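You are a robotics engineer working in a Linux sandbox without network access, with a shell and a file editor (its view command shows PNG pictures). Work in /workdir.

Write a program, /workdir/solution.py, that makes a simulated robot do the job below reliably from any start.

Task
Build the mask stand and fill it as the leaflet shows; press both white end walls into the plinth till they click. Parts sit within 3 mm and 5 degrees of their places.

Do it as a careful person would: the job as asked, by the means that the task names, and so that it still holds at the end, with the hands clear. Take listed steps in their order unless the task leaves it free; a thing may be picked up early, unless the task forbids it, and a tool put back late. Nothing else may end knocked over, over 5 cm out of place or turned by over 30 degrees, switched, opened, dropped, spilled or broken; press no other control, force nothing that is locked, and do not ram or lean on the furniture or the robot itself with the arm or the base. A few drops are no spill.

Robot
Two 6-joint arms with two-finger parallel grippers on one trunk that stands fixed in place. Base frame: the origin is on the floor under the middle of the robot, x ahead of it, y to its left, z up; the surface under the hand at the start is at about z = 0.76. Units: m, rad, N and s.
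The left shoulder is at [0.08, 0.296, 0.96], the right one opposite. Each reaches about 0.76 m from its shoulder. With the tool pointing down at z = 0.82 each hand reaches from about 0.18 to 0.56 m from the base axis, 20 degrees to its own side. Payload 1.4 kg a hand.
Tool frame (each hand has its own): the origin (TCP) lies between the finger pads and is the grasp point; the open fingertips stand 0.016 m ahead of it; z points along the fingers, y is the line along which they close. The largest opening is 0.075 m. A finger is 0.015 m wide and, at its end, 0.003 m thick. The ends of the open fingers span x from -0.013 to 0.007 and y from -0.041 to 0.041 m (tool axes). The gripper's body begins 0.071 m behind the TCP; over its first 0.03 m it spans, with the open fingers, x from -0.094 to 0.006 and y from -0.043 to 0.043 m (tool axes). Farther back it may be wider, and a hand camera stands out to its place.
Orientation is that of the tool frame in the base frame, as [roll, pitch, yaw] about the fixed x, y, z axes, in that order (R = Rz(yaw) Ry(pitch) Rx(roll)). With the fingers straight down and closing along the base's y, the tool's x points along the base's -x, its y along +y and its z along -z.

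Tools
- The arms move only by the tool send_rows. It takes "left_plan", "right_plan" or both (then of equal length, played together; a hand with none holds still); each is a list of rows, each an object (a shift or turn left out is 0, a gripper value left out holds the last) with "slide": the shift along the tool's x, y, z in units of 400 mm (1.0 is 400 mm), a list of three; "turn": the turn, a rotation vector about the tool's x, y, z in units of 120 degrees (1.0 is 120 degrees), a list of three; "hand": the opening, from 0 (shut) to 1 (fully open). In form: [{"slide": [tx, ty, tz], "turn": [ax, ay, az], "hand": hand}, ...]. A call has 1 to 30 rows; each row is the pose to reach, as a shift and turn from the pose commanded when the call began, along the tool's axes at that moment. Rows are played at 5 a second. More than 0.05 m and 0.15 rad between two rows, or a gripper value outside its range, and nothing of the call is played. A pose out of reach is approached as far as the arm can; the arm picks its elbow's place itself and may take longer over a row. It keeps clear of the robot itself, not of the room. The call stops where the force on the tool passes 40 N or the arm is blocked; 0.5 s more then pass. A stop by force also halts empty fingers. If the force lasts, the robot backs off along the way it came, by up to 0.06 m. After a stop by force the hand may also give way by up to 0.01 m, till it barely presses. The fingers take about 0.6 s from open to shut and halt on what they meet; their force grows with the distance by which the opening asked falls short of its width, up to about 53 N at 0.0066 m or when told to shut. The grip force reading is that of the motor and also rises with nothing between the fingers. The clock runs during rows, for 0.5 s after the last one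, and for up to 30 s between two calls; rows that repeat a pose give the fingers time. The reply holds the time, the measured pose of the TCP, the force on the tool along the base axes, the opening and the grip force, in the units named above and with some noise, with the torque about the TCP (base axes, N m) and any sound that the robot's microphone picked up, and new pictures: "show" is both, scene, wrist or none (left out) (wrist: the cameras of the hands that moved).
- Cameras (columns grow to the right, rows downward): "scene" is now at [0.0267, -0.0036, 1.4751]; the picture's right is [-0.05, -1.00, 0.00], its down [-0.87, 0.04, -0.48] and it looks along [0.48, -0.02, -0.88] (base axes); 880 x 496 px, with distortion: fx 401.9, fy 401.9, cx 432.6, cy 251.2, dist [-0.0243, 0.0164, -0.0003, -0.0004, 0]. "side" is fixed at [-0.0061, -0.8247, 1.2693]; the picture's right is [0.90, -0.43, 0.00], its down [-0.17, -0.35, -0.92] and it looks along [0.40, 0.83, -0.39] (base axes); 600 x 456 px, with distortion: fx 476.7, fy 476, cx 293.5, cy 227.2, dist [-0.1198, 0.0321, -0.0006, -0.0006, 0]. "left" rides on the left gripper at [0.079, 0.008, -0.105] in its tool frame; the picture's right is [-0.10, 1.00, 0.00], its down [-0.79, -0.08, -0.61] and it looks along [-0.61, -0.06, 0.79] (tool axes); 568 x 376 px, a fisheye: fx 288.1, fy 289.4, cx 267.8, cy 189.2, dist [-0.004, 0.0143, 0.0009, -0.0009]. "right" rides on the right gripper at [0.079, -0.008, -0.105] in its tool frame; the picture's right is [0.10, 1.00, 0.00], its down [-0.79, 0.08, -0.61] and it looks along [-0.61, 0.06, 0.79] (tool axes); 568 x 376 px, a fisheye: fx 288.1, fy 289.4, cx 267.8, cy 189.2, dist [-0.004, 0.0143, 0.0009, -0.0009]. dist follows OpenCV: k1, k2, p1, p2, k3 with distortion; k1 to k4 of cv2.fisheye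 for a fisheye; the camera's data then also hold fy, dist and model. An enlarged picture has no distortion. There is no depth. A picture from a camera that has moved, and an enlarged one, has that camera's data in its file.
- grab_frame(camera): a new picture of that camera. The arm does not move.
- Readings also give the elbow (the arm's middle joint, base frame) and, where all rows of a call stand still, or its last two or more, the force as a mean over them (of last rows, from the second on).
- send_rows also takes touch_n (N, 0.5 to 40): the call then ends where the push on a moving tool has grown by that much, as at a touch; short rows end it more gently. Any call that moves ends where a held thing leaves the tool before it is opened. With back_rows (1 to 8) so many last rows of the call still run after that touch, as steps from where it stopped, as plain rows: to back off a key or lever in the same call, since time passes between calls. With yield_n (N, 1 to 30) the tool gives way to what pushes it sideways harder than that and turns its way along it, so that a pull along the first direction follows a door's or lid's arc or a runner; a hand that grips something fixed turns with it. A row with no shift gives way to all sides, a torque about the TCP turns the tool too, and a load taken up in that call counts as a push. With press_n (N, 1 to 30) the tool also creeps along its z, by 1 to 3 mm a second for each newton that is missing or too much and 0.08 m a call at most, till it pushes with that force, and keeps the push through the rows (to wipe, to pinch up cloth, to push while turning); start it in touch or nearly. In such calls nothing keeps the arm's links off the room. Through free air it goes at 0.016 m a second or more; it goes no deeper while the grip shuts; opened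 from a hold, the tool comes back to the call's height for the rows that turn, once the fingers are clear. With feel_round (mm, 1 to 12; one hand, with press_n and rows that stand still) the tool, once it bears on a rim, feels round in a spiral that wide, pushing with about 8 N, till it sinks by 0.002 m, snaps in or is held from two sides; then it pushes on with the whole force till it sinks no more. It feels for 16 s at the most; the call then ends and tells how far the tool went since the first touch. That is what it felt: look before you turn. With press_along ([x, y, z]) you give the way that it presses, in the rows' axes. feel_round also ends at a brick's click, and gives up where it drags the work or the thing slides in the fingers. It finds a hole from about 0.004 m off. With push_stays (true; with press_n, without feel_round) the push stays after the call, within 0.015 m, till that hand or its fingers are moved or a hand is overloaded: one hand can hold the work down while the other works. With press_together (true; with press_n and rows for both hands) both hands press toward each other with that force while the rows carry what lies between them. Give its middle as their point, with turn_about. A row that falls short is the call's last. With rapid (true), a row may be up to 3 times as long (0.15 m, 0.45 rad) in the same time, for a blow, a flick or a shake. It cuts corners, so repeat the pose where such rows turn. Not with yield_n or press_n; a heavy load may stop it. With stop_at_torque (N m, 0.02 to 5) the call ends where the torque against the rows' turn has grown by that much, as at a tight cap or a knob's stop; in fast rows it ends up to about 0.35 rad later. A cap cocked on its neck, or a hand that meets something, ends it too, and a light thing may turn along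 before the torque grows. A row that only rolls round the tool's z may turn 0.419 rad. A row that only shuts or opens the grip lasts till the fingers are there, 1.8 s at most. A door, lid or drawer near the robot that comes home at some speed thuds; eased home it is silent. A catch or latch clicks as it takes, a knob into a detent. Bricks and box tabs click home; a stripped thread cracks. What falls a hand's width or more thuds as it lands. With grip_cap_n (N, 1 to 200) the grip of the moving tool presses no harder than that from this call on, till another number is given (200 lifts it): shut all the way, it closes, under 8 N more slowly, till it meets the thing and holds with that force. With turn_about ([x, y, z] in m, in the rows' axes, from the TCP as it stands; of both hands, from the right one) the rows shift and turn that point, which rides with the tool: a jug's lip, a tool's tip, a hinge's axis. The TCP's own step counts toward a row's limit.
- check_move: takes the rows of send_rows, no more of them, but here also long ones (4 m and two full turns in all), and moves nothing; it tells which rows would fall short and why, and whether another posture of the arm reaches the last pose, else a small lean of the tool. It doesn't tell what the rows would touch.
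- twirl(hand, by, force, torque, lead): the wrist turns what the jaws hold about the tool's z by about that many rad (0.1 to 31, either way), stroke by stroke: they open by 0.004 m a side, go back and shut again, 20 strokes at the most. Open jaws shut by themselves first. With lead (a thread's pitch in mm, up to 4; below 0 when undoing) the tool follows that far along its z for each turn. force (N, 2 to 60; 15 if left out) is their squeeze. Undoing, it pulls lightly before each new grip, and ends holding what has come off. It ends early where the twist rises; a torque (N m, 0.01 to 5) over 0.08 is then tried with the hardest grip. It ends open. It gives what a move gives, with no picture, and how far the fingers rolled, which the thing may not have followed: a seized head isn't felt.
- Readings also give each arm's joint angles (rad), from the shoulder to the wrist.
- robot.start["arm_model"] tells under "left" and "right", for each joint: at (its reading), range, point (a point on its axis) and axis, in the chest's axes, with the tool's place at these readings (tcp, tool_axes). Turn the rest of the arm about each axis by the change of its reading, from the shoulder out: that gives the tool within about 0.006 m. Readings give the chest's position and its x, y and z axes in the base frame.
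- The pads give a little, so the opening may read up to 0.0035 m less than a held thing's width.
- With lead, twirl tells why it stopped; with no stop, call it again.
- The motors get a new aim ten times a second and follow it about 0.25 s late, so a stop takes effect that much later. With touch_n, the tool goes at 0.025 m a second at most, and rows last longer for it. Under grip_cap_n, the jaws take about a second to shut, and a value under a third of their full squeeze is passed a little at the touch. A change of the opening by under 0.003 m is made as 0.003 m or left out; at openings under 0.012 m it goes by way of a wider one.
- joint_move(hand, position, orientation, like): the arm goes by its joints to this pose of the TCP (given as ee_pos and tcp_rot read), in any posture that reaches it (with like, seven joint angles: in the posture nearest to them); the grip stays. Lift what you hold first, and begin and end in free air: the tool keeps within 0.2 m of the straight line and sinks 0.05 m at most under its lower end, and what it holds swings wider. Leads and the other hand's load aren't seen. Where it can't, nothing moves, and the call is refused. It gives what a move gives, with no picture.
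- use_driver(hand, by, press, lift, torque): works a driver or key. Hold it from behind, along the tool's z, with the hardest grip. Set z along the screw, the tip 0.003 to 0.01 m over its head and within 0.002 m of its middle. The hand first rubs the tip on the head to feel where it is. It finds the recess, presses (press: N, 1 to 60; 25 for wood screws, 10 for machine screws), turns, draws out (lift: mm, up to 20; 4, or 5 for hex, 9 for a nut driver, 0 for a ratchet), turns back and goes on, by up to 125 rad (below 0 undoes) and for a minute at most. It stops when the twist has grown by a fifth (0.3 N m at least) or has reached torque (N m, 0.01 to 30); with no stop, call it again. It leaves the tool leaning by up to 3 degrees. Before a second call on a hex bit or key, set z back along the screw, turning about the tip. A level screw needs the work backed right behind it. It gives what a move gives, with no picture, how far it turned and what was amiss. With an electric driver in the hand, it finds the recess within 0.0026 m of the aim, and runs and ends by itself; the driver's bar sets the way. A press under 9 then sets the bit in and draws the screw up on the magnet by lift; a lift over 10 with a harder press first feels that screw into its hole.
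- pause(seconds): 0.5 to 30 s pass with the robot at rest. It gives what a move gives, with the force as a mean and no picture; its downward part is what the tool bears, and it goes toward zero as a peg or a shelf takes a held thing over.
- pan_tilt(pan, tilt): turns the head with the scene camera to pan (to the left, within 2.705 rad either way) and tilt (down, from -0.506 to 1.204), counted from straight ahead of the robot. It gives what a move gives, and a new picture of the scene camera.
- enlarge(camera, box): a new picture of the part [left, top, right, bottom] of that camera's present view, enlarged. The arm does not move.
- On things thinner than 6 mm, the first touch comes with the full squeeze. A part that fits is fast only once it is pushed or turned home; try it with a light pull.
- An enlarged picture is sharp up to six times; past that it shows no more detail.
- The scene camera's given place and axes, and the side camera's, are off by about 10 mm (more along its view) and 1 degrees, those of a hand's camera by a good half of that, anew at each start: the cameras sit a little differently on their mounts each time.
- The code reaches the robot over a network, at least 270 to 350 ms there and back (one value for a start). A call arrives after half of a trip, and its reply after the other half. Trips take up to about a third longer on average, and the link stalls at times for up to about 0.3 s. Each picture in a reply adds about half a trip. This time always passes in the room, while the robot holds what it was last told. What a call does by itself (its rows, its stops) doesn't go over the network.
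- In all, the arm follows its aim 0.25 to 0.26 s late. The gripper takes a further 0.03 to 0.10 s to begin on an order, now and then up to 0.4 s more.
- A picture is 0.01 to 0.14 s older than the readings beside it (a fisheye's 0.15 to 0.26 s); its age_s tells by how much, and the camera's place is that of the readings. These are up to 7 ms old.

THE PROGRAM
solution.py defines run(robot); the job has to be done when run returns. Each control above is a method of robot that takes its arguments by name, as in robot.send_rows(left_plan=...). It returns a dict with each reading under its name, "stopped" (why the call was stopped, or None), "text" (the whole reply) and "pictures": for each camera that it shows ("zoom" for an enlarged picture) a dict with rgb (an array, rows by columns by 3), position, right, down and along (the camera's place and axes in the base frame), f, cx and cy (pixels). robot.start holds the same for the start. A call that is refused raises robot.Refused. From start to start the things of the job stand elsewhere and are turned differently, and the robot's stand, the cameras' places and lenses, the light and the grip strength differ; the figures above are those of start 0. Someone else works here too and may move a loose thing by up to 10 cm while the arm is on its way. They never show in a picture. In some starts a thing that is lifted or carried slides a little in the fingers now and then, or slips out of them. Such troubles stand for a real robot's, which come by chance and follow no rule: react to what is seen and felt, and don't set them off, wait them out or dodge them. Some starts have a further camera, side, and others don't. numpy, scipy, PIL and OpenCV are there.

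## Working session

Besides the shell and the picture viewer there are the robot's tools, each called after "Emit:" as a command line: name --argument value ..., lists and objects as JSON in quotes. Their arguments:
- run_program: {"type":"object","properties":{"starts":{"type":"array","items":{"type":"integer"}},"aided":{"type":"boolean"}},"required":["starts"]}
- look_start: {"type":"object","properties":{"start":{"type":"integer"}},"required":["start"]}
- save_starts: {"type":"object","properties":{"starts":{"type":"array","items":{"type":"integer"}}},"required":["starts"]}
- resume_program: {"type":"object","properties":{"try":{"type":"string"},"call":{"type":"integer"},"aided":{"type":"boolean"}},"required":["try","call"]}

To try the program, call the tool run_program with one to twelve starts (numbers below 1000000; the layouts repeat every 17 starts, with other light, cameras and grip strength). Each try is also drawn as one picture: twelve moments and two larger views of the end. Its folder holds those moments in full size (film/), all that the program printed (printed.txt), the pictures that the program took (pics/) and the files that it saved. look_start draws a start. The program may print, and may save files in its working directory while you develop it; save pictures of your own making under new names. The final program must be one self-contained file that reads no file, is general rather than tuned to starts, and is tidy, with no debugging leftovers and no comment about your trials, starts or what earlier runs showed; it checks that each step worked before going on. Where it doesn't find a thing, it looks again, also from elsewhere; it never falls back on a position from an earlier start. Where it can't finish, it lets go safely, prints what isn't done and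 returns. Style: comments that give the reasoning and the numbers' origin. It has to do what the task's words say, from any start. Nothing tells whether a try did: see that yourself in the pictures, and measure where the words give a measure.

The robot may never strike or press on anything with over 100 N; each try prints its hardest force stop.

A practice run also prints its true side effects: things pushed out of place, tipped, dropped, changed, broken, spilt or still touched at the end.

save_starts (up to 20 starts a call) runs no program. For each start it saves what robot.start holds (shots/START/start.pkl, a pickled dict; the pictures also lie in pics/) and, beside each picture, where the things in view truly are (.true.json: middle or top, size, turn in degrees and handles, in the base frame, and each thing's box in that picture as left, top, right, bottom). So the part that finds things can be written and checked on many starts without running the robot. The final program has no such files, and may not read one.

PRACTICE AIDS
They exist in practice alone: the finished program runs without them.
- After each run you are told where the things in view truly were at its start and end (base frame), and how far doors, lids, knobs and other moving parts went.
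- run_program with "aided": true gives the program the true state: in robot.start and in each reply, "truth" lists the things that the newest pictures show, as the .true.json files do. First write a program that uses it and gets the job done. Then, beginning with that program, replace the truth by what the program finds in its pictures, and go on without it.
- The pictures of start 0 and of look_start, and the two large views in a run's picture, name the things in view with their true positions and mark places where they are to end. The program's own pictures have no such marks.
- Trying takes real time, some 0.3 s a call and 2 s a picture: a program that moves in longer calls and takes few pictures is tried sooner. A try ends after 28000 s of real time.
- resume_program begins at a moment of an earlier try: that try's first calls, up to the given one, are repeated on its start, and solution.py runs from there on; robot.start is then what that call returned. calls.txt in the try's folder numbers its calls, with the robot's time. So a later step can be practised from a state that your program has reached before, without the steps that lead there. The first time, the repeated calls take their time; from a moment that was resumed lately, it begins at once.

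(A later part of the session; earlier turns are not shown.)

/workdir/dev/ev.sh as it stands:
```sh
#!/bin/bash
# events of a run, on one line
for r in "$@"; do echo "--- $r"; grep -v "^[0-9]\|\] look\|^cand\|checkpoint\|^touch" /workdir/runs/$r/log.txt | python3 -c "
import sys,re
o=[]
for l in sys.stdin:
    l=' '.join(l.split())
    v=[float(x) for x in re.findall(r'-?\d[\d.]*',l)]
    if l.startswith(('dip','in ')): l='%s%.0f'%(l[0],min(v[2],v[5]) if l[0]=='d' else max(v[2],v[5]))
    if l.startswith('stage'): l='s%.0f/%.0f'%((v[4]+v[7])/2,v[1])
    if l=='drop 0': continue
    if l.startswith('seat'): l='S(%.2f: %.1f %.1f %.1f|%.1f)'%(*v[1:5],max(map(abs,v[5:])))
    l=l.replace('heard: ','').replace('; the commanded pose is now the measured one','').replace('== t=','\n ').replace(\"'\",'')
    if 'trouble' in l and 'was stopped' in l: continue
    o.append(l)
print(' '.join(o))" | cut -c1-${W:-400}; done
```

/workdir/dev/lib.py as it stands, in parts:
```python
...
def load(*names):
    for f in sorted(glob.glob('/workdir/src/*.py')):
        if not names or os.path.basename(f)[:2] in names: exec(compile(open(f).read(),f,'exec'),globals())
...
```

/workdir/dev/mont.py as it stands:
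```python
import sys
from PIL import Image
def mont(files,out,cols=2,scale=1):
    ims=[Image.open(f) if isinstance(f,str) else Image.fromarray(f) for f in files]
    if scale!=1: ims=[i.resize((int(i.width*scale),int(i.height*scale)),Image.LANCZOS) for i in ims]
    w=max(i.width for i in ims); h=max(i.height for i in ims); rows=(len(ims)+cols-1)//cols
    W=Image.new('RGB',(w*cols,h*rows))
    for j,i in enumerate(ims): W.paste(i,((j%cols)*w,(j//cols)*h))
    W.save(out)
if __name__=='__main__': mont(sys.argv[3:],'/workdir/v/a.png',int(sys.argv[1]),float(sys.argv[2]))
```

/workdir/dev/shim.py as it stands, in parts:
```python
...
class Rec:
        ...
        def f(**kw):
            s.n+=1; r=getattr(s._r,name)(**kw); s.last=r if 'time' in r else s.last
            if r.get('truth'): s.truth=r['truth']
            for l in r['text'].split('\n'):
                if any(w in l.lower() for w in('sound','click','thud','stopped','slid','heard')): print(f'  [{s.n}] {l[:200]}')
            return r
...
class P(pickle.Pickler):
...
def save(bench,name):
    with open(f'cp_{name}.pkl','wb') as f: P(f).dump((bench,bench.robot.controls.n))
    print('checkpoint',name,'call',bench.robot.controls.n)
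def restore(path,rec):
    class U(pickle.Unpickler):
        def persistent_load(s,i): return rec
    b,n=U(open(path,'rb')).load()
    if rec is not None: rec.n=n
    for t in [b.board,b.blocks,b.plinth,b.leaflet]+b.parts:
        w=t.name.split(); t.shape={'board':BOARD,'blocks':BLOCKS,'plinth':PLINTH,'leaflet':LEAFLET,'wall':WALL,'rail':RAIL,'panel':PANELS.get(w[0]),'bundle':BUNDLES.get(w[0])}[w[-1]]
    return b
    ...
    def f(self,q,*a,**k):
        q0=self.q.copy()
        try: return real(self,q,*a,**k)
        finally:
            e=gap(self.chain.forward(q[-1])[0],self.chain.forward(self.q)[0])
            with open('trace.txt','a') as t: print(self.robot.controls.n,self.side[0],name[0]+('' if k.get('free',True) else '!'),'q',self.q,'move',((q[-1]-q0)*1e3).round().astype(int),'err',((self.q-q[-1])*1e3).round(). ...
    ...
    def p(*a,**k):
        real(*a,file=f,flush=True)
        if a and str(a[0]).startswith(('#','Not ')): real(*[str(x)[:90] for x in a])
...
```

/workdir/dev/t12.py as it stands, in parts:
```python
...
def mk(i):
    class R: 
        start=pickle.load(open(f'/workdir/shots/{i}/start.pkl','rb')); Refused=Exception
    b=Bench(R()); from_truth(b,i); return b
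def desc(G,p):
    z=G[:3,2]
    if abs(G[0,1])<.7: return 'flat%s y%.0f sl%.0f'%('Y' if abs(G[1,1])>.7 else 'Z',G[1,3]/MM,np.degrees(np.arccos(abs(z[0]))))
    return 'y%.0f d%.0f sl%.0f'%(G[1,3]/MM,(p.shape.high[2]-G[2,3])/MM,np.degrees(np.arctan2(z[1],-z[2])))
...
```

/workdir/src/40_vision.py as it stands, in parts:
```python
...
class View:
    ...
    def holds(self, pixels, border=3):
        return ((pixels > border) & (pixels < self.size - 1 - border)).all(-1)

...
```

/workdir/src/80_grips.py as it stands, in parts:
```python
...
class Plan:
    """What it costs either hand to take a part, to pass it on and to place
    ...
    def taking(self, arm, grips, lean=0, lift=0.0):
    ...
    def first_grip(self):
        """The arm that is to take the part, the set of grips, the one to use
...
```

Emit:
run_program --starts '[57,60,62,55,35,66]'

```text
start 57: the program ran to its end; ended at 335 s after 116 calls; force stops 0; side effects: none; picture: runs/033_start57/film.png
truly, at the start (base frame, m): green panel middle [0.35, 0.217, 0.794], turned -90.0 degrees; orange panel middle [0.405, 0.217, 0.8], turned -90.0 degrees; blue panel middle [0.46, 0.218, 0.806], turned -90.0 degrees; yellow mask bundle middle [0.527, 0.175, 0.813], turned 85.0 degrees; blue mask bundle middle [0.587, 0.215, 0.817], turned -90.0 degrees; header rail middle [0.553, -0.051, 0.793], turned -86.0 degrees; grooved end wall middle [0.405, -0.21, 0.836], turned -90.0 degrees; grooved end wall middle [0.405, -0.295, 0.836], turned -90.0 degrees; mask stand plinth middle [0.425, -0.03, 0.782], turned -90.0 degrees; grey parts board middle [0.465, -0.02, 0.773], turned -90.0 degrees; wet wipe pack middle [0.384, 0.488, 0.785], turned -40.0 degrees; travel wipe sachet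 middle [0.403, 0.538, 0.815], turned -78.0 degrees; wet wipe pack middle [0.552, 0.509, 0.836], turned -7.0 degrees; wet wipe pack middle [0.464, 0.559, 0.785], turned -37.0 degrees
truly, at the end (base frame, m): green panel middle [0.35, 0.218, 0.794], turned -90.0 degrees; orange panel middle [0.405, 0.218, 0.8], turned -90.0 degrees; blue panel middle [0.46, 0.218, 0.806], turned -90.0 degrees; yellow mask bundle middle [0.527, 0.175, 0.813], turned 85.0 degrees; blue mask bundle middle [0.587, 0.215, 0.817], turned -90.0 degrees; header rail middle [0.553, -0.051, 0.793], turned -86.0 degrees; grooved end wall middle [0.425, 0.068, 0.844], turned -90.0 degrees; grooved end wall middle [0.424, -0.128, 0.844], turned -90.0 degrees; travel wipe sachet middle [0.403, 0.538, 0.815], turned -78.0 degrees; wet wipe pack middle [0.384, 0.488, 0.785], turned -40.0 degrees; wet wipe pack middle [0.464, 0.559, 0.785], turned -37.0 degrees; travel wipe sachet middle [0.333, 0.666, 0.766], turned -126.0 degrees; travel wipe sachet middle [0.353, 0.697, 0.778], turned -114.0 degrees; wet wipe pack middle [0.552, 0.509, 0.836], turned -7.0 degrees; wet wipe pack middle [0.547, 0.648, 0.834], turned -165.0 degrees; wet wipe pack middle [0.514, 0.656, 0.785], turned -33.0 degrees
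truly, parts that move: kitchen scale tare button slides from 0 (shut) to 2 (open) mm: -0 at the start, -0 to -0 on the way, -0 at the end
Not finished: walls only.
Not done: the blue panel is not in its place.
Not done: the orange panel is not in its place.
Not done: the green panel is not in its place.
Not done: the yellow bundle is not in its place.
Not done: the blue bundle is not in its place.
Not done: the header rail is not in its place.
# end t=335 real=438 calls=116

start 60: the program ran to its end; ended at 379 s after 133 calls; force stops 0; side effects: none; picture: runs/033_start60/film.png
truly, at the start (base frame, m): green panel middle [0.35, 0.117, 0.794], turned -90.0 degrees; orange panel middle [0.405, 0.117, 0.8], turned -90.0 degrees; blue panel middle [0.46, 0.117, 0.806], turned -90.0 degrees; yellow mask bundle middle [0.603, -0.12, 0.813], turned 92.0 degrees; blue mask bundle middle [0.612, 0.089, 0.817], turned 71.0 degrees; header rail middle [0.541, -0.28, 0.793], turned -94.0 degrees; grooved end wall middle [0.405, -0.31, 0.836], turned -90.0 degrees; grooved end wall middle [0.405, -0.395, 0.836], turned -90.0 degrees; travel wipe sachet middle [0.403, 0.438, 0.815], turned -78.0 degrees; wet wipe pack middle [0.384, 0.388, 0.785], turned -40.0 degrees; mask stand plinth middle [0.425, -0.13, 0.782], turned -90.0 degrees; travel wipe sachet middle [0.333, 0.566, 0.766], turned -126.0 degrees; travel wipe sachet middle [0.353, 0.597, 0.778], turned -114.0 degrees; wet wipe pack middle [0.464, 0.459, 0.785], turned -37.0 degrees; grey parts board middle [0.465, -0.12, 0.773], turned -90.0 degrees; wet wipe pack middle [0.552, 0.409, 0.836], turned -7.0 degrees
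truly, at the end (base frame, m): green panel middle [0.35, 0.117, 0.794], turned -90.0 degrees; orange panel middle [0.405, 0.117, 0.8], turned -90.0 degrees; blue panel middle [0.46, 0.117, 0.806], turned -90.0 degrees; yellow mask bundle middle [0.603, -0.12, 0.813], turned 92.0 degrees; blue mask bundle middle [0.612, 0.089, 0.817], turned 71.0 degrees; header rail middle [0.541, -0.28, 0.793], turned -94.0 degrees; grooved end wall middle [0.424, -0.228, 0.844], turned -90.0 degrees; grooved end wall middle [0.425, -0.032, 0.844], turned -90.0 degrees; travel wipe sachet middle [0.403, 0.438, 0.815], turned -78.0 degrees; wet wipe pack middle [0.384, 0.388, 0.785], turned -40.0 degrees; travel wipe sachet middle [0.333, 0.566, 0.766], turned -126.0 degrees; travel wipe sachet middle [0.353, 0.597, 0.778], turned -114.0 degrees; wet wipe pack middle [0.464, 0.459, 0.785], turned -37.0 degrees; wet wipe pack middle [0.552, 0.409, 0.836], turned -7.0 degrees; wet wipe pack middle [0.547, 0.548, 0.834], turned -165.0 degrees; wet wipe pack middle [0.514, 0.556, 0.785], turned -33.0 degrees
Not finished: walls only.
Not done: the blue panel is not in its place.
Not done: the orange panel is not in its place.
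Not done: the green panel is not in its place.
Not done: the yellow bundle is not in its place.
Not done: the blue bundle is not in its place.
Not done: the header rail is not in its place.
# end t=379 real=505 calls=133

start 62: the program ran to its end; ended at 343 s after 117 calls; force stops 0; side effects: none; picture: runs/033_start62/film.png
truly, at the start (base frame, m): green panel middle [0.4, 0.168, 0.794], turned -90.0 degrees; orange panel middle [0.455, 0.168, 0.8], turned -90.0 degrees; blue panel middle [0.51, 0.168, 0.806], turned -90.0 degrees; yellow mask bundle middle [0.576, 0.219, 0.813], turned 97.0 degrees; blue mask bundle middle [0.637, 0.165, 0.817], turned -90.0 degrees; header rail middle [0.698, -0.184, 0.773], turned 106.0 degrees; grooved end wall middle [0.455, -0.26, 0.836], turned -90.0 degrees; grooved end wall middle [0.455, -0.345, 0.836], turned -90.0 degrees; mask stand plinth middle [0.475, -0.08, 0.782], turned -90.0 degrees; grey parts board middle [0.515, -0.07, 0.773], turned -90.0 degrees; wet wipe pack middle [0.434, 0.438, 0.785], turned -40.0 degrees; travel wipe sachet middle [0.453, 0.488, 0.815], turned -78.0 degrees
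truly, at the end (base frame, m): green panel middle [0.4, 0.168, 0.794], turned -90.0 degrees; orange panel middle [0.455, 0.168, 0.8], turned -90.0 degrees; blue panel middle [0.51, 0.168, 0.806], turned -90.0 degrees; yellow mask bundle middle [0.576, 0.219, 0.813], turned 97.0 degrees; blue mask bundle middle [0.637, 0.165, 0.817], turned -90.0 degrees; header rail middle [0.698, -0.184, 0.773], turned 106.0 degrees; grooved end wall middle [0.475, -0.178, 0.844], turned -90.0 degrees; grooved end wall middle [0.475, 0.018, 0.844], turned -90.0 degrees; travel wipe sachet middle [0.453, 0.488, 0.815], turned -78.0 degrees; wet wipe pack middle [0.434, 0.438, 0.785], turned -40.0 degrees; travel wipe sachet middle [0.383, 0.616, 0.766], turned -126.0 degrees; travel wipe sachet middle [0.403, 0.647, 0.778], turned -114.0 degrees; wet wipe pack middle [0.514, 0.509, 0.785], turned -37.0 degrees; wet wipe pack middle [0.602, 0.459, 0.836], turned -7.0 degrees; wet wipe pack middle [0.597, 0.598, 0.834], turned -165.0 degrees; wet wipe pack middle [0.564, 0.606, 0.785], turned -33.0 degrees
truly, parts that move: kitchen scale tare button slides from 0 (shut) to 2 (open) mm: -0 at the start, -0 to -0 on the way, -0 at the end
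Not finished: walls only.
Not done: the blue panel is not in its place.
Not done: the orange panel is not in its place.
Not done: the green panel is not in its place.
Not done: the yellow bundle is not in its place.
Not done: the blue bundle is not in its place.
Not done: the header rail is not in its place.
# end t=343 real=452 calls=117

start 55: the program ran to its end; ended at 565 s after 199 calls; force stops 0; side effects: none; picture: runs/033_start55/film.png
truly, at the start (base frame, m): green panel middle [0.4, 0.267, 0.794], turned -90.0 degrees; orange panel middle [0.455, 0.267, 0.8], turned -90.0 degrees; blue panel middle [0.51, 0.267, 0.806], turned -90.0 degrees; yellow mask bundle middle [0.573, 0.265, 0.813], turned -90.0 degrees; blue mask bundle middle [0.653, 0.167, 0.817], turned 68.0 degrees; header rail middle [0.361, -0.144, 0.793], turned 91.0 degrees; grooved end wall middle [0.455, -0.16, 0.836], turned -90.0 degrees; grooved end wall middle [0.455, -0.245, 0.836], turned -90.0 degrees; mask stand plinth middle [0.475, 0.02, 0.782], turned -90.0 degrees; grey parts board middle [0.515, 0.03, 0.773], turned -90.0 degrees; wet wipe pack middle [0.434, 0.538, 0.785], turned -40.0 degrees; travel wipe sachet middle [0.453, 0.588, 0.815], turned -78.0 degrees; kitchen scale tare button middle [0.654, -0.505, 0.779], slid to -0.0 (shut 0.0, open 0.002)
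truly, at the end (base frame, m): green panel middle [0.4, 0.267, 0.794], turned -90.0 degrees; orange panel middle [0.455, 0.267, 0.8], turned -90.0 degrees; blue panel middle [0.51, 0.267, 0.806], turned -90.0 degrees; yellow mask bundle middle [0.573, 0.265, 0.813], turned -90.0 degrees; blue mask bundle middle [0.653, 0.167, 0.817], turned 68.0 degrees; header rail middle [0.361, -0.144, 0.793], turned 91.0 degrees; grooved end wall middle [0.473, -0.078, 0.844], turned -90.0 degrees; grooved end wall middle [0.473, 0.118, 0.844], turned -90.0 degrees; wet wipe pack middle [0.434, 0.538, 0.785], turned -40.0 degrees; travel wipe sachet middle [0.453, 0.588, 0.815], turned -78.0 degrees; travel wipe sachet middle [0.383, 0.716, 0.766], turned -126.0 degrees; wet wipe pack middle [0.514, 0.609, 0.785], turned -37.0 degrees; travel wipe sachet middle [0.403, 0.747, 0.778], turned -114.0 degrees; wet wipe pack middle [0.602, 0.559, 0.836], turned -7.0 degrees; kitchen scale tare button middle [0.654, -0.505, 0.779], slid to -0.0 (shut 0.0, open 0.002)
truly, parts that move: kitchen scale tare button slides from 0 (shut) to 2 (open) mm: -0 at the start, -0 to -0 on the way, -0 at the end
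Not finished: walls only.
Not done: the blue panel is not in its place.
Not done: the orange panel is not in its place.
Not done: the green panel is not in its place.
Not done: the yellow bundle is not in its place.
Not done: the blue bundle is not in its place.
Not done: the header rail is not in its place.
# end t=564 real=623 calls=199

start 35: the program ran to its end; ended at 376 s after 135 calls; force stops 0; side effects: none; picture: runs/033_start35/film.png
truly, at the start (base frame, m): green panel middle [0.3, 0.217, 0.794], turned -90.0 degrees; orange panel middle [0.355, 0.218, 0.8], turned -90.0 degrees; blue panel middle [0.41, 0.218, 0.806], turned -90.0 degrees; yellow mask bundle middle [0.477, 0.263, 0.813], turned -106.0 degrees; blue mask bundle middle [0.546, 0.246, 0.817], turned 93.0 degrees; header rail middle [0.526, -0.02, 0.793], turned -120.0 degrees; grooved end wall middle [0.355, -0.21, 0.836], turned -90.0 degrees; grooved end wall middle [0.355, -0.295, 0.836], turned -90.0 degrees; mask stand plinth middle [0.375, -0.03, 0.782], turned -90.0 degrees; grey parts board middle [0.415, -0.02, 0.773], turned -90.0 degrees; wet wipe pack middle [0.334, 0.488, 0.785], turned -40.0 degrees; travel wipe sachet middle [0.353, 0.538, 0.815], turned -78.0 degrees; wet wipe pack middle [0.502, 0.509, 0.836], turned -7.0 degrees; wet wipe pack middle [0.414, 0.559, 0.785], turned -37.0 degrees; wet wipe pack middle [0.608, 0.462, 0.785], turned -4.0 degrees; wet wipe pack middle [0.592, 0.565, 0.876], turned -87.0 degrees
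truly, at the end (base frame, m): green panel middle [0.3, 0.217, 0.794], turned -90.0 degrees; orange panel middle [0.355, 0.217, 0.8], turned -90.0 degrees; blue panel middle [0.41, 0.217, 0.806], turned -90.0 degrees; yellow mask bundle middle [0.477, 0.263, 0.813], turned -106.0 degrees; blue mask bundle middle [0.546, 0.246, 0.817], turned 93.0 degrees; header rail middle [0.526, -0.02, 0.793], turned -120.0 degrees; grooved end wall middle [0.374, -0.128, 0.844], turned -90.0 degrees; grooved end wall middle [0.374, 0.068, 0.844], turned -90.0 degrees; travel wipe sachet middle [0.353, 0.538, 0.815], turned -78.0 degrees; wet wipe pack middle [0.334, 0.488, 0.785], turned -40.0 degrees; wet wipe pack middle [0.414, 0.559, 0.785], turned -37.0 degrees; wet wipe pack middle [0.502, 0.509, 0.836], turned -7.0 degrees; travel wipe sachet middle [0.283, 0.666, 0.766], turned -126.0 degrees; travel wipe sachet middle [0.303, 0.697, 0.778], turned -114.0 degrees; wet wipe pack middle [0.497, 0.648, 0.834], turned -165.0 degrees; wet wipe pack middle [0.464, 0.656, 0.785], turned -33.0 degrees
truly, parts that move: kitchen scale tare button slides from 0 (shut) to 2 (open) mm: -0 at the start, -0 to -0 on the way, -0 at the end
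Not finished: walls only.
Not done: the blue panel is not in its place.
Not done: the orange panel is not in its place.
Not done: the green panel is not in its place.
Not done: the yellow bundle is not in its place.
Not done: the blue bundle is not in its place.
Not done: the header rail is not in its place.
# end t=376 real=474 calls=135

start 66: the program ran to its end; ended at 219 s after 61 calls; force stops 0; side effects: none; picture: runs/033_start66/film.png
truly, at the start (base frame, m): green panel middle [0.4, 0.317, 0.794], turned -90.0 degrees; orange panel middle [0.455, 0.317, 0.8], turned -90.0 degrees; blue panel middle [0.51, 0.318, 0.806], turned -90.0 degrees; yellow mask bundle middle [0.708, 0.13, 0.789], turned -90.0 degrees; blue mask bundle middle [0.654, 0.405, 0.817], turned -85.0 degrees; header rail middle [0.535, -0.258, 0.793], turned -14.0 degrees; grooved end wall middle [0.455, -0.11, 0.836], turned -90.0 degrees; grooved end wall middle [0.455, -0.195, 0.836], turned -90.0 degrees; wet wipe pack middle [0.434, 0.588, 0.785], turned -40.0 degrees; travel wipe sachet middle [0.453, 0.638, 0.815], turned -78.0 degrees; wet wipe pack middle [0.602, 0.609, 0.836], turned -7.0 degrees; wet wipe pack middle [0.514, 0.659, 0.785], turned -37.0 degrees; mask stand plinth middle [0.475, 0.07, 0.782], turned -90.0 degrees; kitchen scale tare button middle [0.654, -0.455, 0.779], slid to -0.0 (shut 0.0, open 0.002); grey parts board middle [0.515, 0.08, 0.773], turned -90.0 degrees; packing card middle [0.6, -0.61, 0.76], turned -86.0 degrees
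truly, at the end (base frame, m): green panel middle [0.4, 0.317, 0.794], turned -90.0 degrees; orange panel middle [0.455, 0.317, 0.8], turned -90.0 degrees; blue panel middle [0.51, 0.317, 0.806], turned -90.0 degrees; yellow mask bundle middle [0.708, 0.13, 0.789], turned -90.0 degrees; blue mask bundle middle [0.654, 0.405, 0.817], turned -85.0 degrees; header rail middle [0.535, -0.258, 0.793], turned -14.0 degrees; grooved end wall middle [0.455, -0.11, 0.836], turned -90.0 degrees; grooved end wall middle [0.458, -0.194, 0.836], turned -90.0 degrees; wet wipe pack middle [0.434, 0.588, 0.785], turned -40.0 degrees; travel wipe sachet middle [0.453, 0.638, 0.815], turned -78.0 degrees; wet wipe pack middle [0.514, 0.659, 0.785], turned -37.0 degrees; wet wipe pack middle [0.602, 0.609, 0.836], turned -7.0 degrees; travel wipe sachet middle [0.383, 0.766, 0.766], turned -126.0 degrees; travel wipe sachet middle [0.403, 0.797, 0.778], turned -114.0 degrees; packing card middle [0.6, -0.61, 0.76], turned -86.0 degrees
truly, parts that move: kitchen scale tare button slides from 0 (shut) to 2 (open) mm: -0 at the start, -0 to -0 on the way, -0 at the end
Not finished: no hand gets a good grip on the left wall.
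Not done: the left wall is not in its place.
Not done: the right wall is not in its place.
Not done: the blue panel is not in its place.
Not done: the orange panel is not in its place.
Not done: the green panel is not in its place.
Not done: the yellow bundle is not in its place.
Not done: the blue bundle is not in its place.
Not done: the header rail is not in its place.
Not done: not both walls were heard to click and stay so.
# end t=219 real=348 calls=61
```

```bash
cd /workdir/dev; sed -i 's/\\|^touch"/\\|^touch\\|^push"/' ev.sh; W=330 ./ev.sh 033_start57 033_start60 033_start62 033_start55 033_start35 033_start66 | sed 's/Not finished.*//'; for s in 62 55; do grep -h "^touch\|^push" ../runs/033_start$s/log.txt | cut -c1-100; done
```

```text
--- 033_start57

 68 [left wall] plan left wall 1.3 skid 0.23 6 d-10 i-6 s2/0 S(0.92: -0.0 0.2 1.9|0.6) 
 171 [right wall] plan right wall 0.9 skid 0.07 4 d-8 i-9 S(0.95: 0.6 -1.1 -0.2|0.8) [98] snap again left wall 28.0 [113] snap again right wall 32.0 
--- 033_start60

 60 [left wall] plan left wall 1.0 skid 0.16 5 d-9 i0 d-11 i-9 S(1.00: 1.3 0.1 1.5|0.3) 
 192 [right wall] plan right wall 0.8 trouble the right wall slid in the fingers 
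 232 [right wall] plan right wall 1.0 skid 0.14 3 d-9 i-11 S(0.93: 0.8 -0.2 0.9|0.4) [117] snap again left wall 16.0 [130] snap again right wall 24.0 
--- 033_start62

 68 [left wall] plan left wall 1.2 skid -0.25 6 d-7 i-7 s5/2 S(0.91: 0.4 0.3 1.7|0.1) 
 176 [right wall] plan right wall 1.0 skid -0.14 3 d-8 i-13 S(0.95: 0.7 -0.0 1.0|0.1) [96] snap regain 23 [-0.5, -1.0, 22.3] again left wall 23.351376104187764 [113] snap again right wall 32.0 
--- 033_start55

 62 [left wall] plan left wall 2.2 trouble the left wall slid in the fingers 
 113 [left wall] plan right wall 1.0 skid 0.21 5 d-10 i-10 S(0.86: 1.6 -0.2 0.5|0.3) 
 203 [left wall] plan left wall 2.2 skid 0.34 6 d-10 i-11 S(0.83: 0.8 1.0 1.4|0.5) [106] snap again left wall 16.0 [118] snap [119] pop [120] snap again right wall 16.0 [133] pop [134] snap again left wall None [142] pop [143] snap again right wall 16.0 [158] pop [159] snap again left wall None [171] pop [172] snap again right w
--- 033_start35

 67 [left wall] plan left wall 1.0 skid 0.39 5 d-11 i-11 S(0.95: 0.8 -0.1 1.3|0.4) 
 172 [right wall] plan right wall 0.8 skid -0.37 3 d-10 i-10 S(0.95: 0.9 -0.4 0.8|0.3) [96] snap again left wall 24 [114] snap [115] pop [116] snap again right wall 36 again left wall None 
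--- 033_start66

 61 [left wall] plan left wall 2.7 skid 0.31 7 d-6 trouble the right arm cant reach that far 
 162 [left wall] trouble no hand gets a good grip on the left wall 
touch left [  0 -15 180] [ 3.25 -2.84  3.05] 23
push 12 [-1.6, 0.4, 10.4] [-1.81  2.78 -3.39  0.94  0.53  0.  ]
push 16 [-1.6, 0.2, 14.8] [-2.08  4.79 -4.57  1.48  0.62  0.06]
push 20 [0.2, 0.6, 19.7] [-3.1   5.39 -6.16  1.9   0.73  0.12]
push 23 [-0.5, -1.0, 22.3] [-6.4   7.93 -9.47  2.8   1.44  0.03]
touch right [0 0 0] [ 0.82 -0.32  1.96] 37
push 12 [-1.5, -0.5, 11.4] [ 0.22 -1.5  -2.12 -0.4  -0.   -0.06]
push 16 [0.9, 0.5, 15.6] [ 0.01 -1.   -2.84 -0.52  0.11 -0.06]
push 20 [-1.8, -0.3, 18.3] [ 0.12 -1.3  -3.44 -0.52  0.17 -0.  ]
push 24 [-0.5, -1.0, 20.6] [-0.47 -1.41 -4.95 -0.63  0.28 -0.06]
push 28 [-1.4, -0.3, 25.5] [-1.66 -1.82 -6.87 -0.75  0.79  0.12]
push 32 [0.4, -0.7, 27.8] [ -3.91  -3.06 -11.52  -1.05   1.71  -0.06]
touch left [ 0 15  0] [ 1.84 -3.18  3.75] 28
push 12 [3.6, -1.0, 12.7] [-0.83  1.29 -2.15  0.57  0.39  0.12]
push 16 [-1.7, -0.5, 14.8] [-3.28  4.41 -4.31  1.2   1.05  0.23]
touch right [  0 -15 180] [3.12 2.92 3.28] 26
push 12 [-0.1, 1.7, 12.0] [-1.42 -2.7  -3.01 -0.82  0.46 -0.19]
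push 16 [-0.9, -0.7, 16.0] [-4.56 -4.21 -4.81 -1.54  1.21 -0.08]
touch left [ 0 15  0] [ 0.31 -0.77  2.96] 29
push 12 [-1.7, 0.1, 10.5] [-0.32  1.97 -2.35  0.63  0.11  0.09]
push 16 [-0.4, -0.5, 14.7] [-0.47  2.97 -2.97  0.8   0.33  0.09]
push 20 [-0.1, 0.3, 19.0] [-1.48  2.29 -3.78  0.92  0.5  -0.07]
push 24 [0.2, -0.5, 21.9] [-3.43  2.92 -6.11  1.15  0.83 -0.04]
touch right [  0 -15 180] [ 0.57 -0.06  2.9 ] 26
push 12 [1.2, 0.8, 12.5] [-1.29 -2.1  -2.81 -0.76  0.42 -0.04]
push 16 [0.8, -0.3, 15.1] [-2.1  -2.47 -3.71 -0.82  0.64 -0.1 ]
touch left [0 0 0] [ 0.94 -0.63  2.34] 34
push 12 [-1.8, 0.9, 9.9] [-1.05  1.21 -1.86  0.57  0.28 -0.05]
push 16 [0.0, -0.1, 14.2] [-0.93  1.5  -2.36  0.57  0.41 -0.05]
push 20 [-1.6, 0.2, 18.3] [-1.51  1.62 -2.87  0.63  0.64 -0.05]
push 24 [-2.5, 1.4, 21.6] [-1.91  1.62 -3.9   0.92  0.81 -0.1 ]
touch right [  0 -15 180] [-0.02  0.1   2.82] 27
push 12 [1.2, 1.3, 10.2] [-1.53 -0.69 -2.71 -0.76  0.36  0.23]
push 16 [0.2, 0.2, 15.5] [-2.26 -1.36 -3.62 -0.82  0.53  0.04]
push 20 [-1.5, -0.7, 17.7] [-2.19 -2.45 -4.71 -1.06  0.8   0.06]
push 24 [0.0, 0.0, 23.1] [-4.29 -2.94 -7.01 -1.36  1.29  0.19]
touch left [ 0 15  0] [-0.25 -0.44  3.  ] 29
push 12 [0.1, 0.9, 11.0] [-0.51  1.77 -2.27  0.74  0.22  0.12]
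push 16 [0.1, 0.4, 14.8] [-1.18  2.18 -2.98  0.8   0.39  0.08]
push 20 [0.3, 0.0, 20.0] [-1.24  3.08 -3.69  0.92  0.5   0.16]
push 24 [-1.1, 0.8, 21.7] [-3.08  3.51 -5.82  1.2   1.    0.15]
touch right [  0 -15 180] [ 0.01 -0.08  2.46] 27
push 12 [-0.4, 0.2, 8.7] [-1.38 -1.8  -2.51 -0.64  0.37 -0.  ]
push 16 [-2.2, 1.4, 13.3] [-1.8  -2.58 -3.6  -0.7   0.59 -0.  ]
push 20 [-1.5, -0.7, 17.8] [-2.31 -2.75 -4.61 -0.94  0.75 -0.07]
push 24 [-0.8, 0.6, 22.7] [-4.23 -3.55 -6.91 -1.23  1.13  0.04]
```

```bash
cd /workdir/runs/032_start62; sed -n '/^== t=1591/,/^== t=1635/p' log.txt | cut -c1-170; sed -n '590,600p' calls.txt | cut -c1-140; cd ../../dev; cat > t27.py <<'E'
from t12 import *
b=restore('/workdir/runs/032_start62/'+sorted(f for f in os.listdir('/workdir/runs/032_start62') if f.startswith('cp_5'))[-1],None); p=b.bundles[1]
for a in b.arms: a.leftover*=0
pl=Plan(b,p); arm,grips,hold,lean=pl.first_grip(); print(arm.side,desc(hold,p),lean,p.T[:3,3])
for lean in (0,12,-12,24,-24,36,-36):
    c=pl.taking(b.left,pl.fine,lean); k=np.argsort(c)[:4]; print(lean,[(desc(pl.fine.holds[i],p),round(float(c[i]),1)) for i in k if c[i]<np.inf])
E
python3 t27.py; python3 mont.py 2 0.5 ../runs/032_start62/o59*.jpg
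```

```text
== t=1591 ['yellow bundle']
plan blue bundle 9.5
594 l f q [-0.07  0.98  0.83  0.92  1.16  1.36] move [ 635 1111 -906 -334 -368 1611] err [-1  0  5 -6 -1 -5] sag [-1 -6 -3 -2 -5 -1] [0.1 0.5 -1.1 | 0.0 -0.2 -0.2] 
  [596] look l d[-0.4 1.8 -0.1 | 0.1 0.8 0.3] all:970/0.84 bluebun:520/0.94  0.4s
597 l f q [-0.07  1.02  1.01  0.7   1.16  1.36] move [   2   43  177 -221   -6    3] err [ 0 -2  0 -2  2  1] sag [-2 -5 -3 -1 -6 -2] [0.7 0.2 1.0 | 0.1 -0.2 0.1] 
  [598] look l d[2.5 1.1 -0.6 | 0.3 -0.6 0.5] all:310/0.84 bluebun:241/0.92  0.3s
  [599] stopped in row 1 (left hand): the held thing left the tool; the commanded pose is now the measured one
trouble the left arm was stopped: stopped in row 1 (left hand): the held thing left the tool; the commanded pose is now the measured one
checkpoint 604 call 604
== t=1635 ['yellow bundle']
590 1589.1 s pause
591 1590.7 s send_rows
592 1591.1 s enlarge
593 1612.6 s send_rows
594 1615.8 s send_rows
595 1616.1 s enlarge
596 1616.7 s enlarge
597 1621.8 s send_rows
598 1622.1 s enlarge
599 1626.3 s send_rows
600 1628.2 s pause
plan blue bundle 9.5
left y70 d12 sl-20 -24 [0.66 0.17 0.77]
0 []
12 []
-12 []
24 []
-24 [('y60 d22 sl-10', 2.9), ('y60 d35 sl-10', 2.9), ('y45 d35 sl-10', 2.9), ('y30 d35 sl-20', 2.9)]
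36 []
-36 [('y-15 d35 sl0', 6.1), ('y-45 d35 sl-10', 6.1), ('y-45 d22 sl-10', 6.1), ('y-45 d12 sl-10', 6.1)]
```

View /workdir/v/a.png

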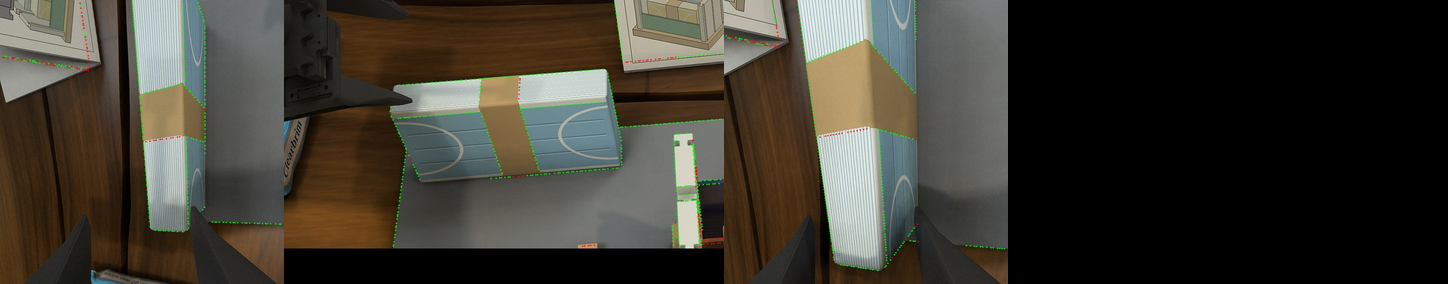

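```bash
cd /workdir/dev; cat > t28.py <<'E'
from t12 import *
ims=[]
for i in (0,5,12,13,15,16):
    b=mk(i); p=[p for p in b.bundles if p.T[2,2]<.9][0]
    f=glob.glob(f'/workdir/shots/{i}/pics/*scene.png')[0]; im=Image.open(f)
    t=[t for t in json.load(open(f[:-4]+'.true.json'))['things'] if t['name'].startswith(p.name.split()[0]+' mask')][0]
    l,tp,r,bt=t['box']; cx,cy=(l+r)/2,(tp+bt)/2
    ims.append(np.array(im.crop((int(cx-95),int(cy-55),int(cx+95),int(cy+65))).resize((475,300),Image.LANCZOS))[...,:3])
    print(i,t['centre'],t['yaw'],t['tilt'])
Image.fromarray(np.vstack([np.hstack(ims[:3]),np.hstack(ims[3:])])).save('/workdir/v/a.png')
E
python3 t28.py
```

```text
0 [0.566, 0.182, 0.776] -90.0 90
5 [0.62, 0.172, 0.782] -102.0 96
12 [0.612, 0.021, 0.784] -91.0 79
13 [0.57, 0.271, 0.79] 87.0 70
15 [0.708, 0.13, 0.789] -90.0 69
16 [0.589, 0.372, 0.782] -114.0 94
```

View /workdir/v/a.png

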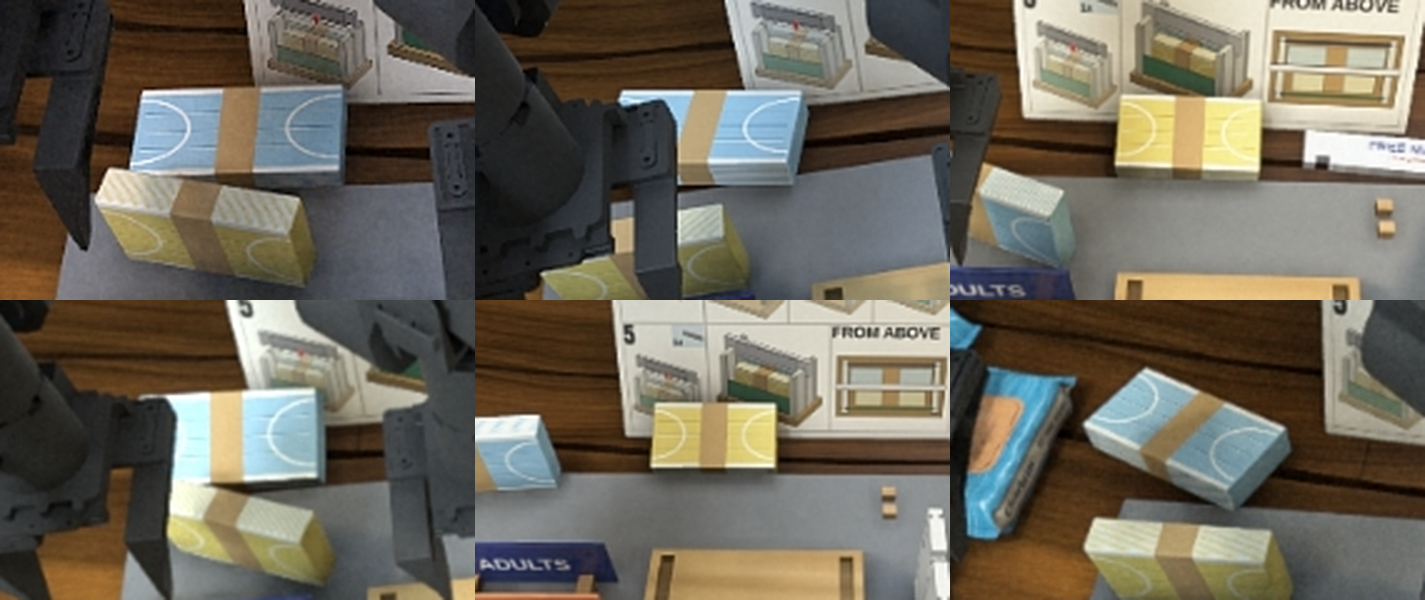

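```bash
cd /workdir/dev; sed -n 1,106p ../src/10_geometry.py | grep -A3 "^def \|^import\|^from" | grep -v "^--" | grep "^def \|^import\|^from\|\"\"\""; grep -n "bend(" ../src/*.py; grep -n "class Shape" -A32 ../src/30_shapes.py
```

```text
import re
from collections import Counter, namedtuple
from contextlib import suppress
from functools import cached_property
from itertools import pairwise, product
import cv2
import numpy as np
from scipy.sparse.csgraph import shortest_path
from scipy.spatial.transform import Rotation
def turn(vector):
    """The rotation matrix of a rotation vector."""
def turn_vector(R):
def pose(R=np.eye(3), p=(0, 0, 0)):
def at(x=0.0, y=0.0, z=0.0):
def spin(axis, angle):
def inverse(T):
def apply(T, points):
def unit(v):
def shifted(T, by):
def nudged(T, step):
    """T shifted by step[:3] and turned about its own origin by step[3:]."""
def gap(A, B):
    """The step that nudges A into B."""
def apart(A, B):
    """Distance and angle between two poses."""
def line(A, B, shift, angle):
    """Poses from A (left out) to B, at most this shift and angle apart."""
def heading(v):
def wrapped(angle):
def angle_about(axis, a, b):
    """The signed angle from a to b (rows of vectors) about an axis."""
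def rotated(v, axis, angle):
    """Rodrigues' formula for rows of vectors, axes and angles."""
../src/60_arm.py:128:    def bend(self, point):
../src/90_steps.py:199:        yields = arm.bend((part.T @ corner)[:3, 3])[1]
../src/90_steps.py:294:    return min(HARDEST_PRESS, LONGEST_LEAD / np.linalg.norm(arm.bend(arm.hand[:3, 3])[1]))
../src/90_steps.py:300:    rest, lever = arm.q + arm.sag, -arm.bend(apply(arm.hand, [0, 0, SHUT_TIP]))[0]
14:class Shape:
15-    """A solid made of boxes less box-shaped cuts, with points on its edges.
16-
17-    Boxes are (x0, x1, y0, y1, z0, z1) in millimetres. Edges are rounded with
18-    the radius given, which moves their place in a picture a little. Prints
19-    are straight borders of colour: two ends and the normal of their face.
20-    """
21-
22-    SPACING = 1.5 * MM
23-
24-    def __init__(self, solids, cuts=(), radius=0.5, prints=()):
25-        self.radius = radius * MM
26-        every = np.array(list(solids) + list(cuts), float).reshape(-1, 3, 2)
27-        grid = [np.unique(every[:, a]) for a in range(3)]
28-        full = np.zeros([len(g) - 1 for g in grid], bool)
29-        for k, box in enumerate(every):
30-            cells = [slice(*np.searchsorted(g, b)) for g, b in zip(grid, box)]
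31-            full[tuple(cells)] = k < len(solids)
32-        grid = [g * MM for g in grid]
33-        self.low = np.array([g[0] for g in grid])
34-        self.high = np.array([g[-1] for g in grid])
35-        self.size = self.high - self.low
36-        self.middle = (self.high + self.low) / 2
37-        self.bounds = np.array([self.low, self.high])
38-        self.boxes = self._merge(full, grid)
39-        self.hull = self.boxes if len(solids) > 1 else self.bounds  # cuts filled in
40-        rows = self._sample_edges(full, grid)
41-        for first, last, normal in np.array(prints, float):
42-            count = int(np.linalg.norm(last - first) * MM / self.SPACING)
43-            rows += [np.r_[p * MM, unit(last - first), normal, normal, False]
44-                     for p in np.linspace(first, last, count)]
45-        self.points, self.along, self.face_a, self.face_b, convex = np.split(
46-            np.array(rows), [3, 6, 9, 12], 1)
```

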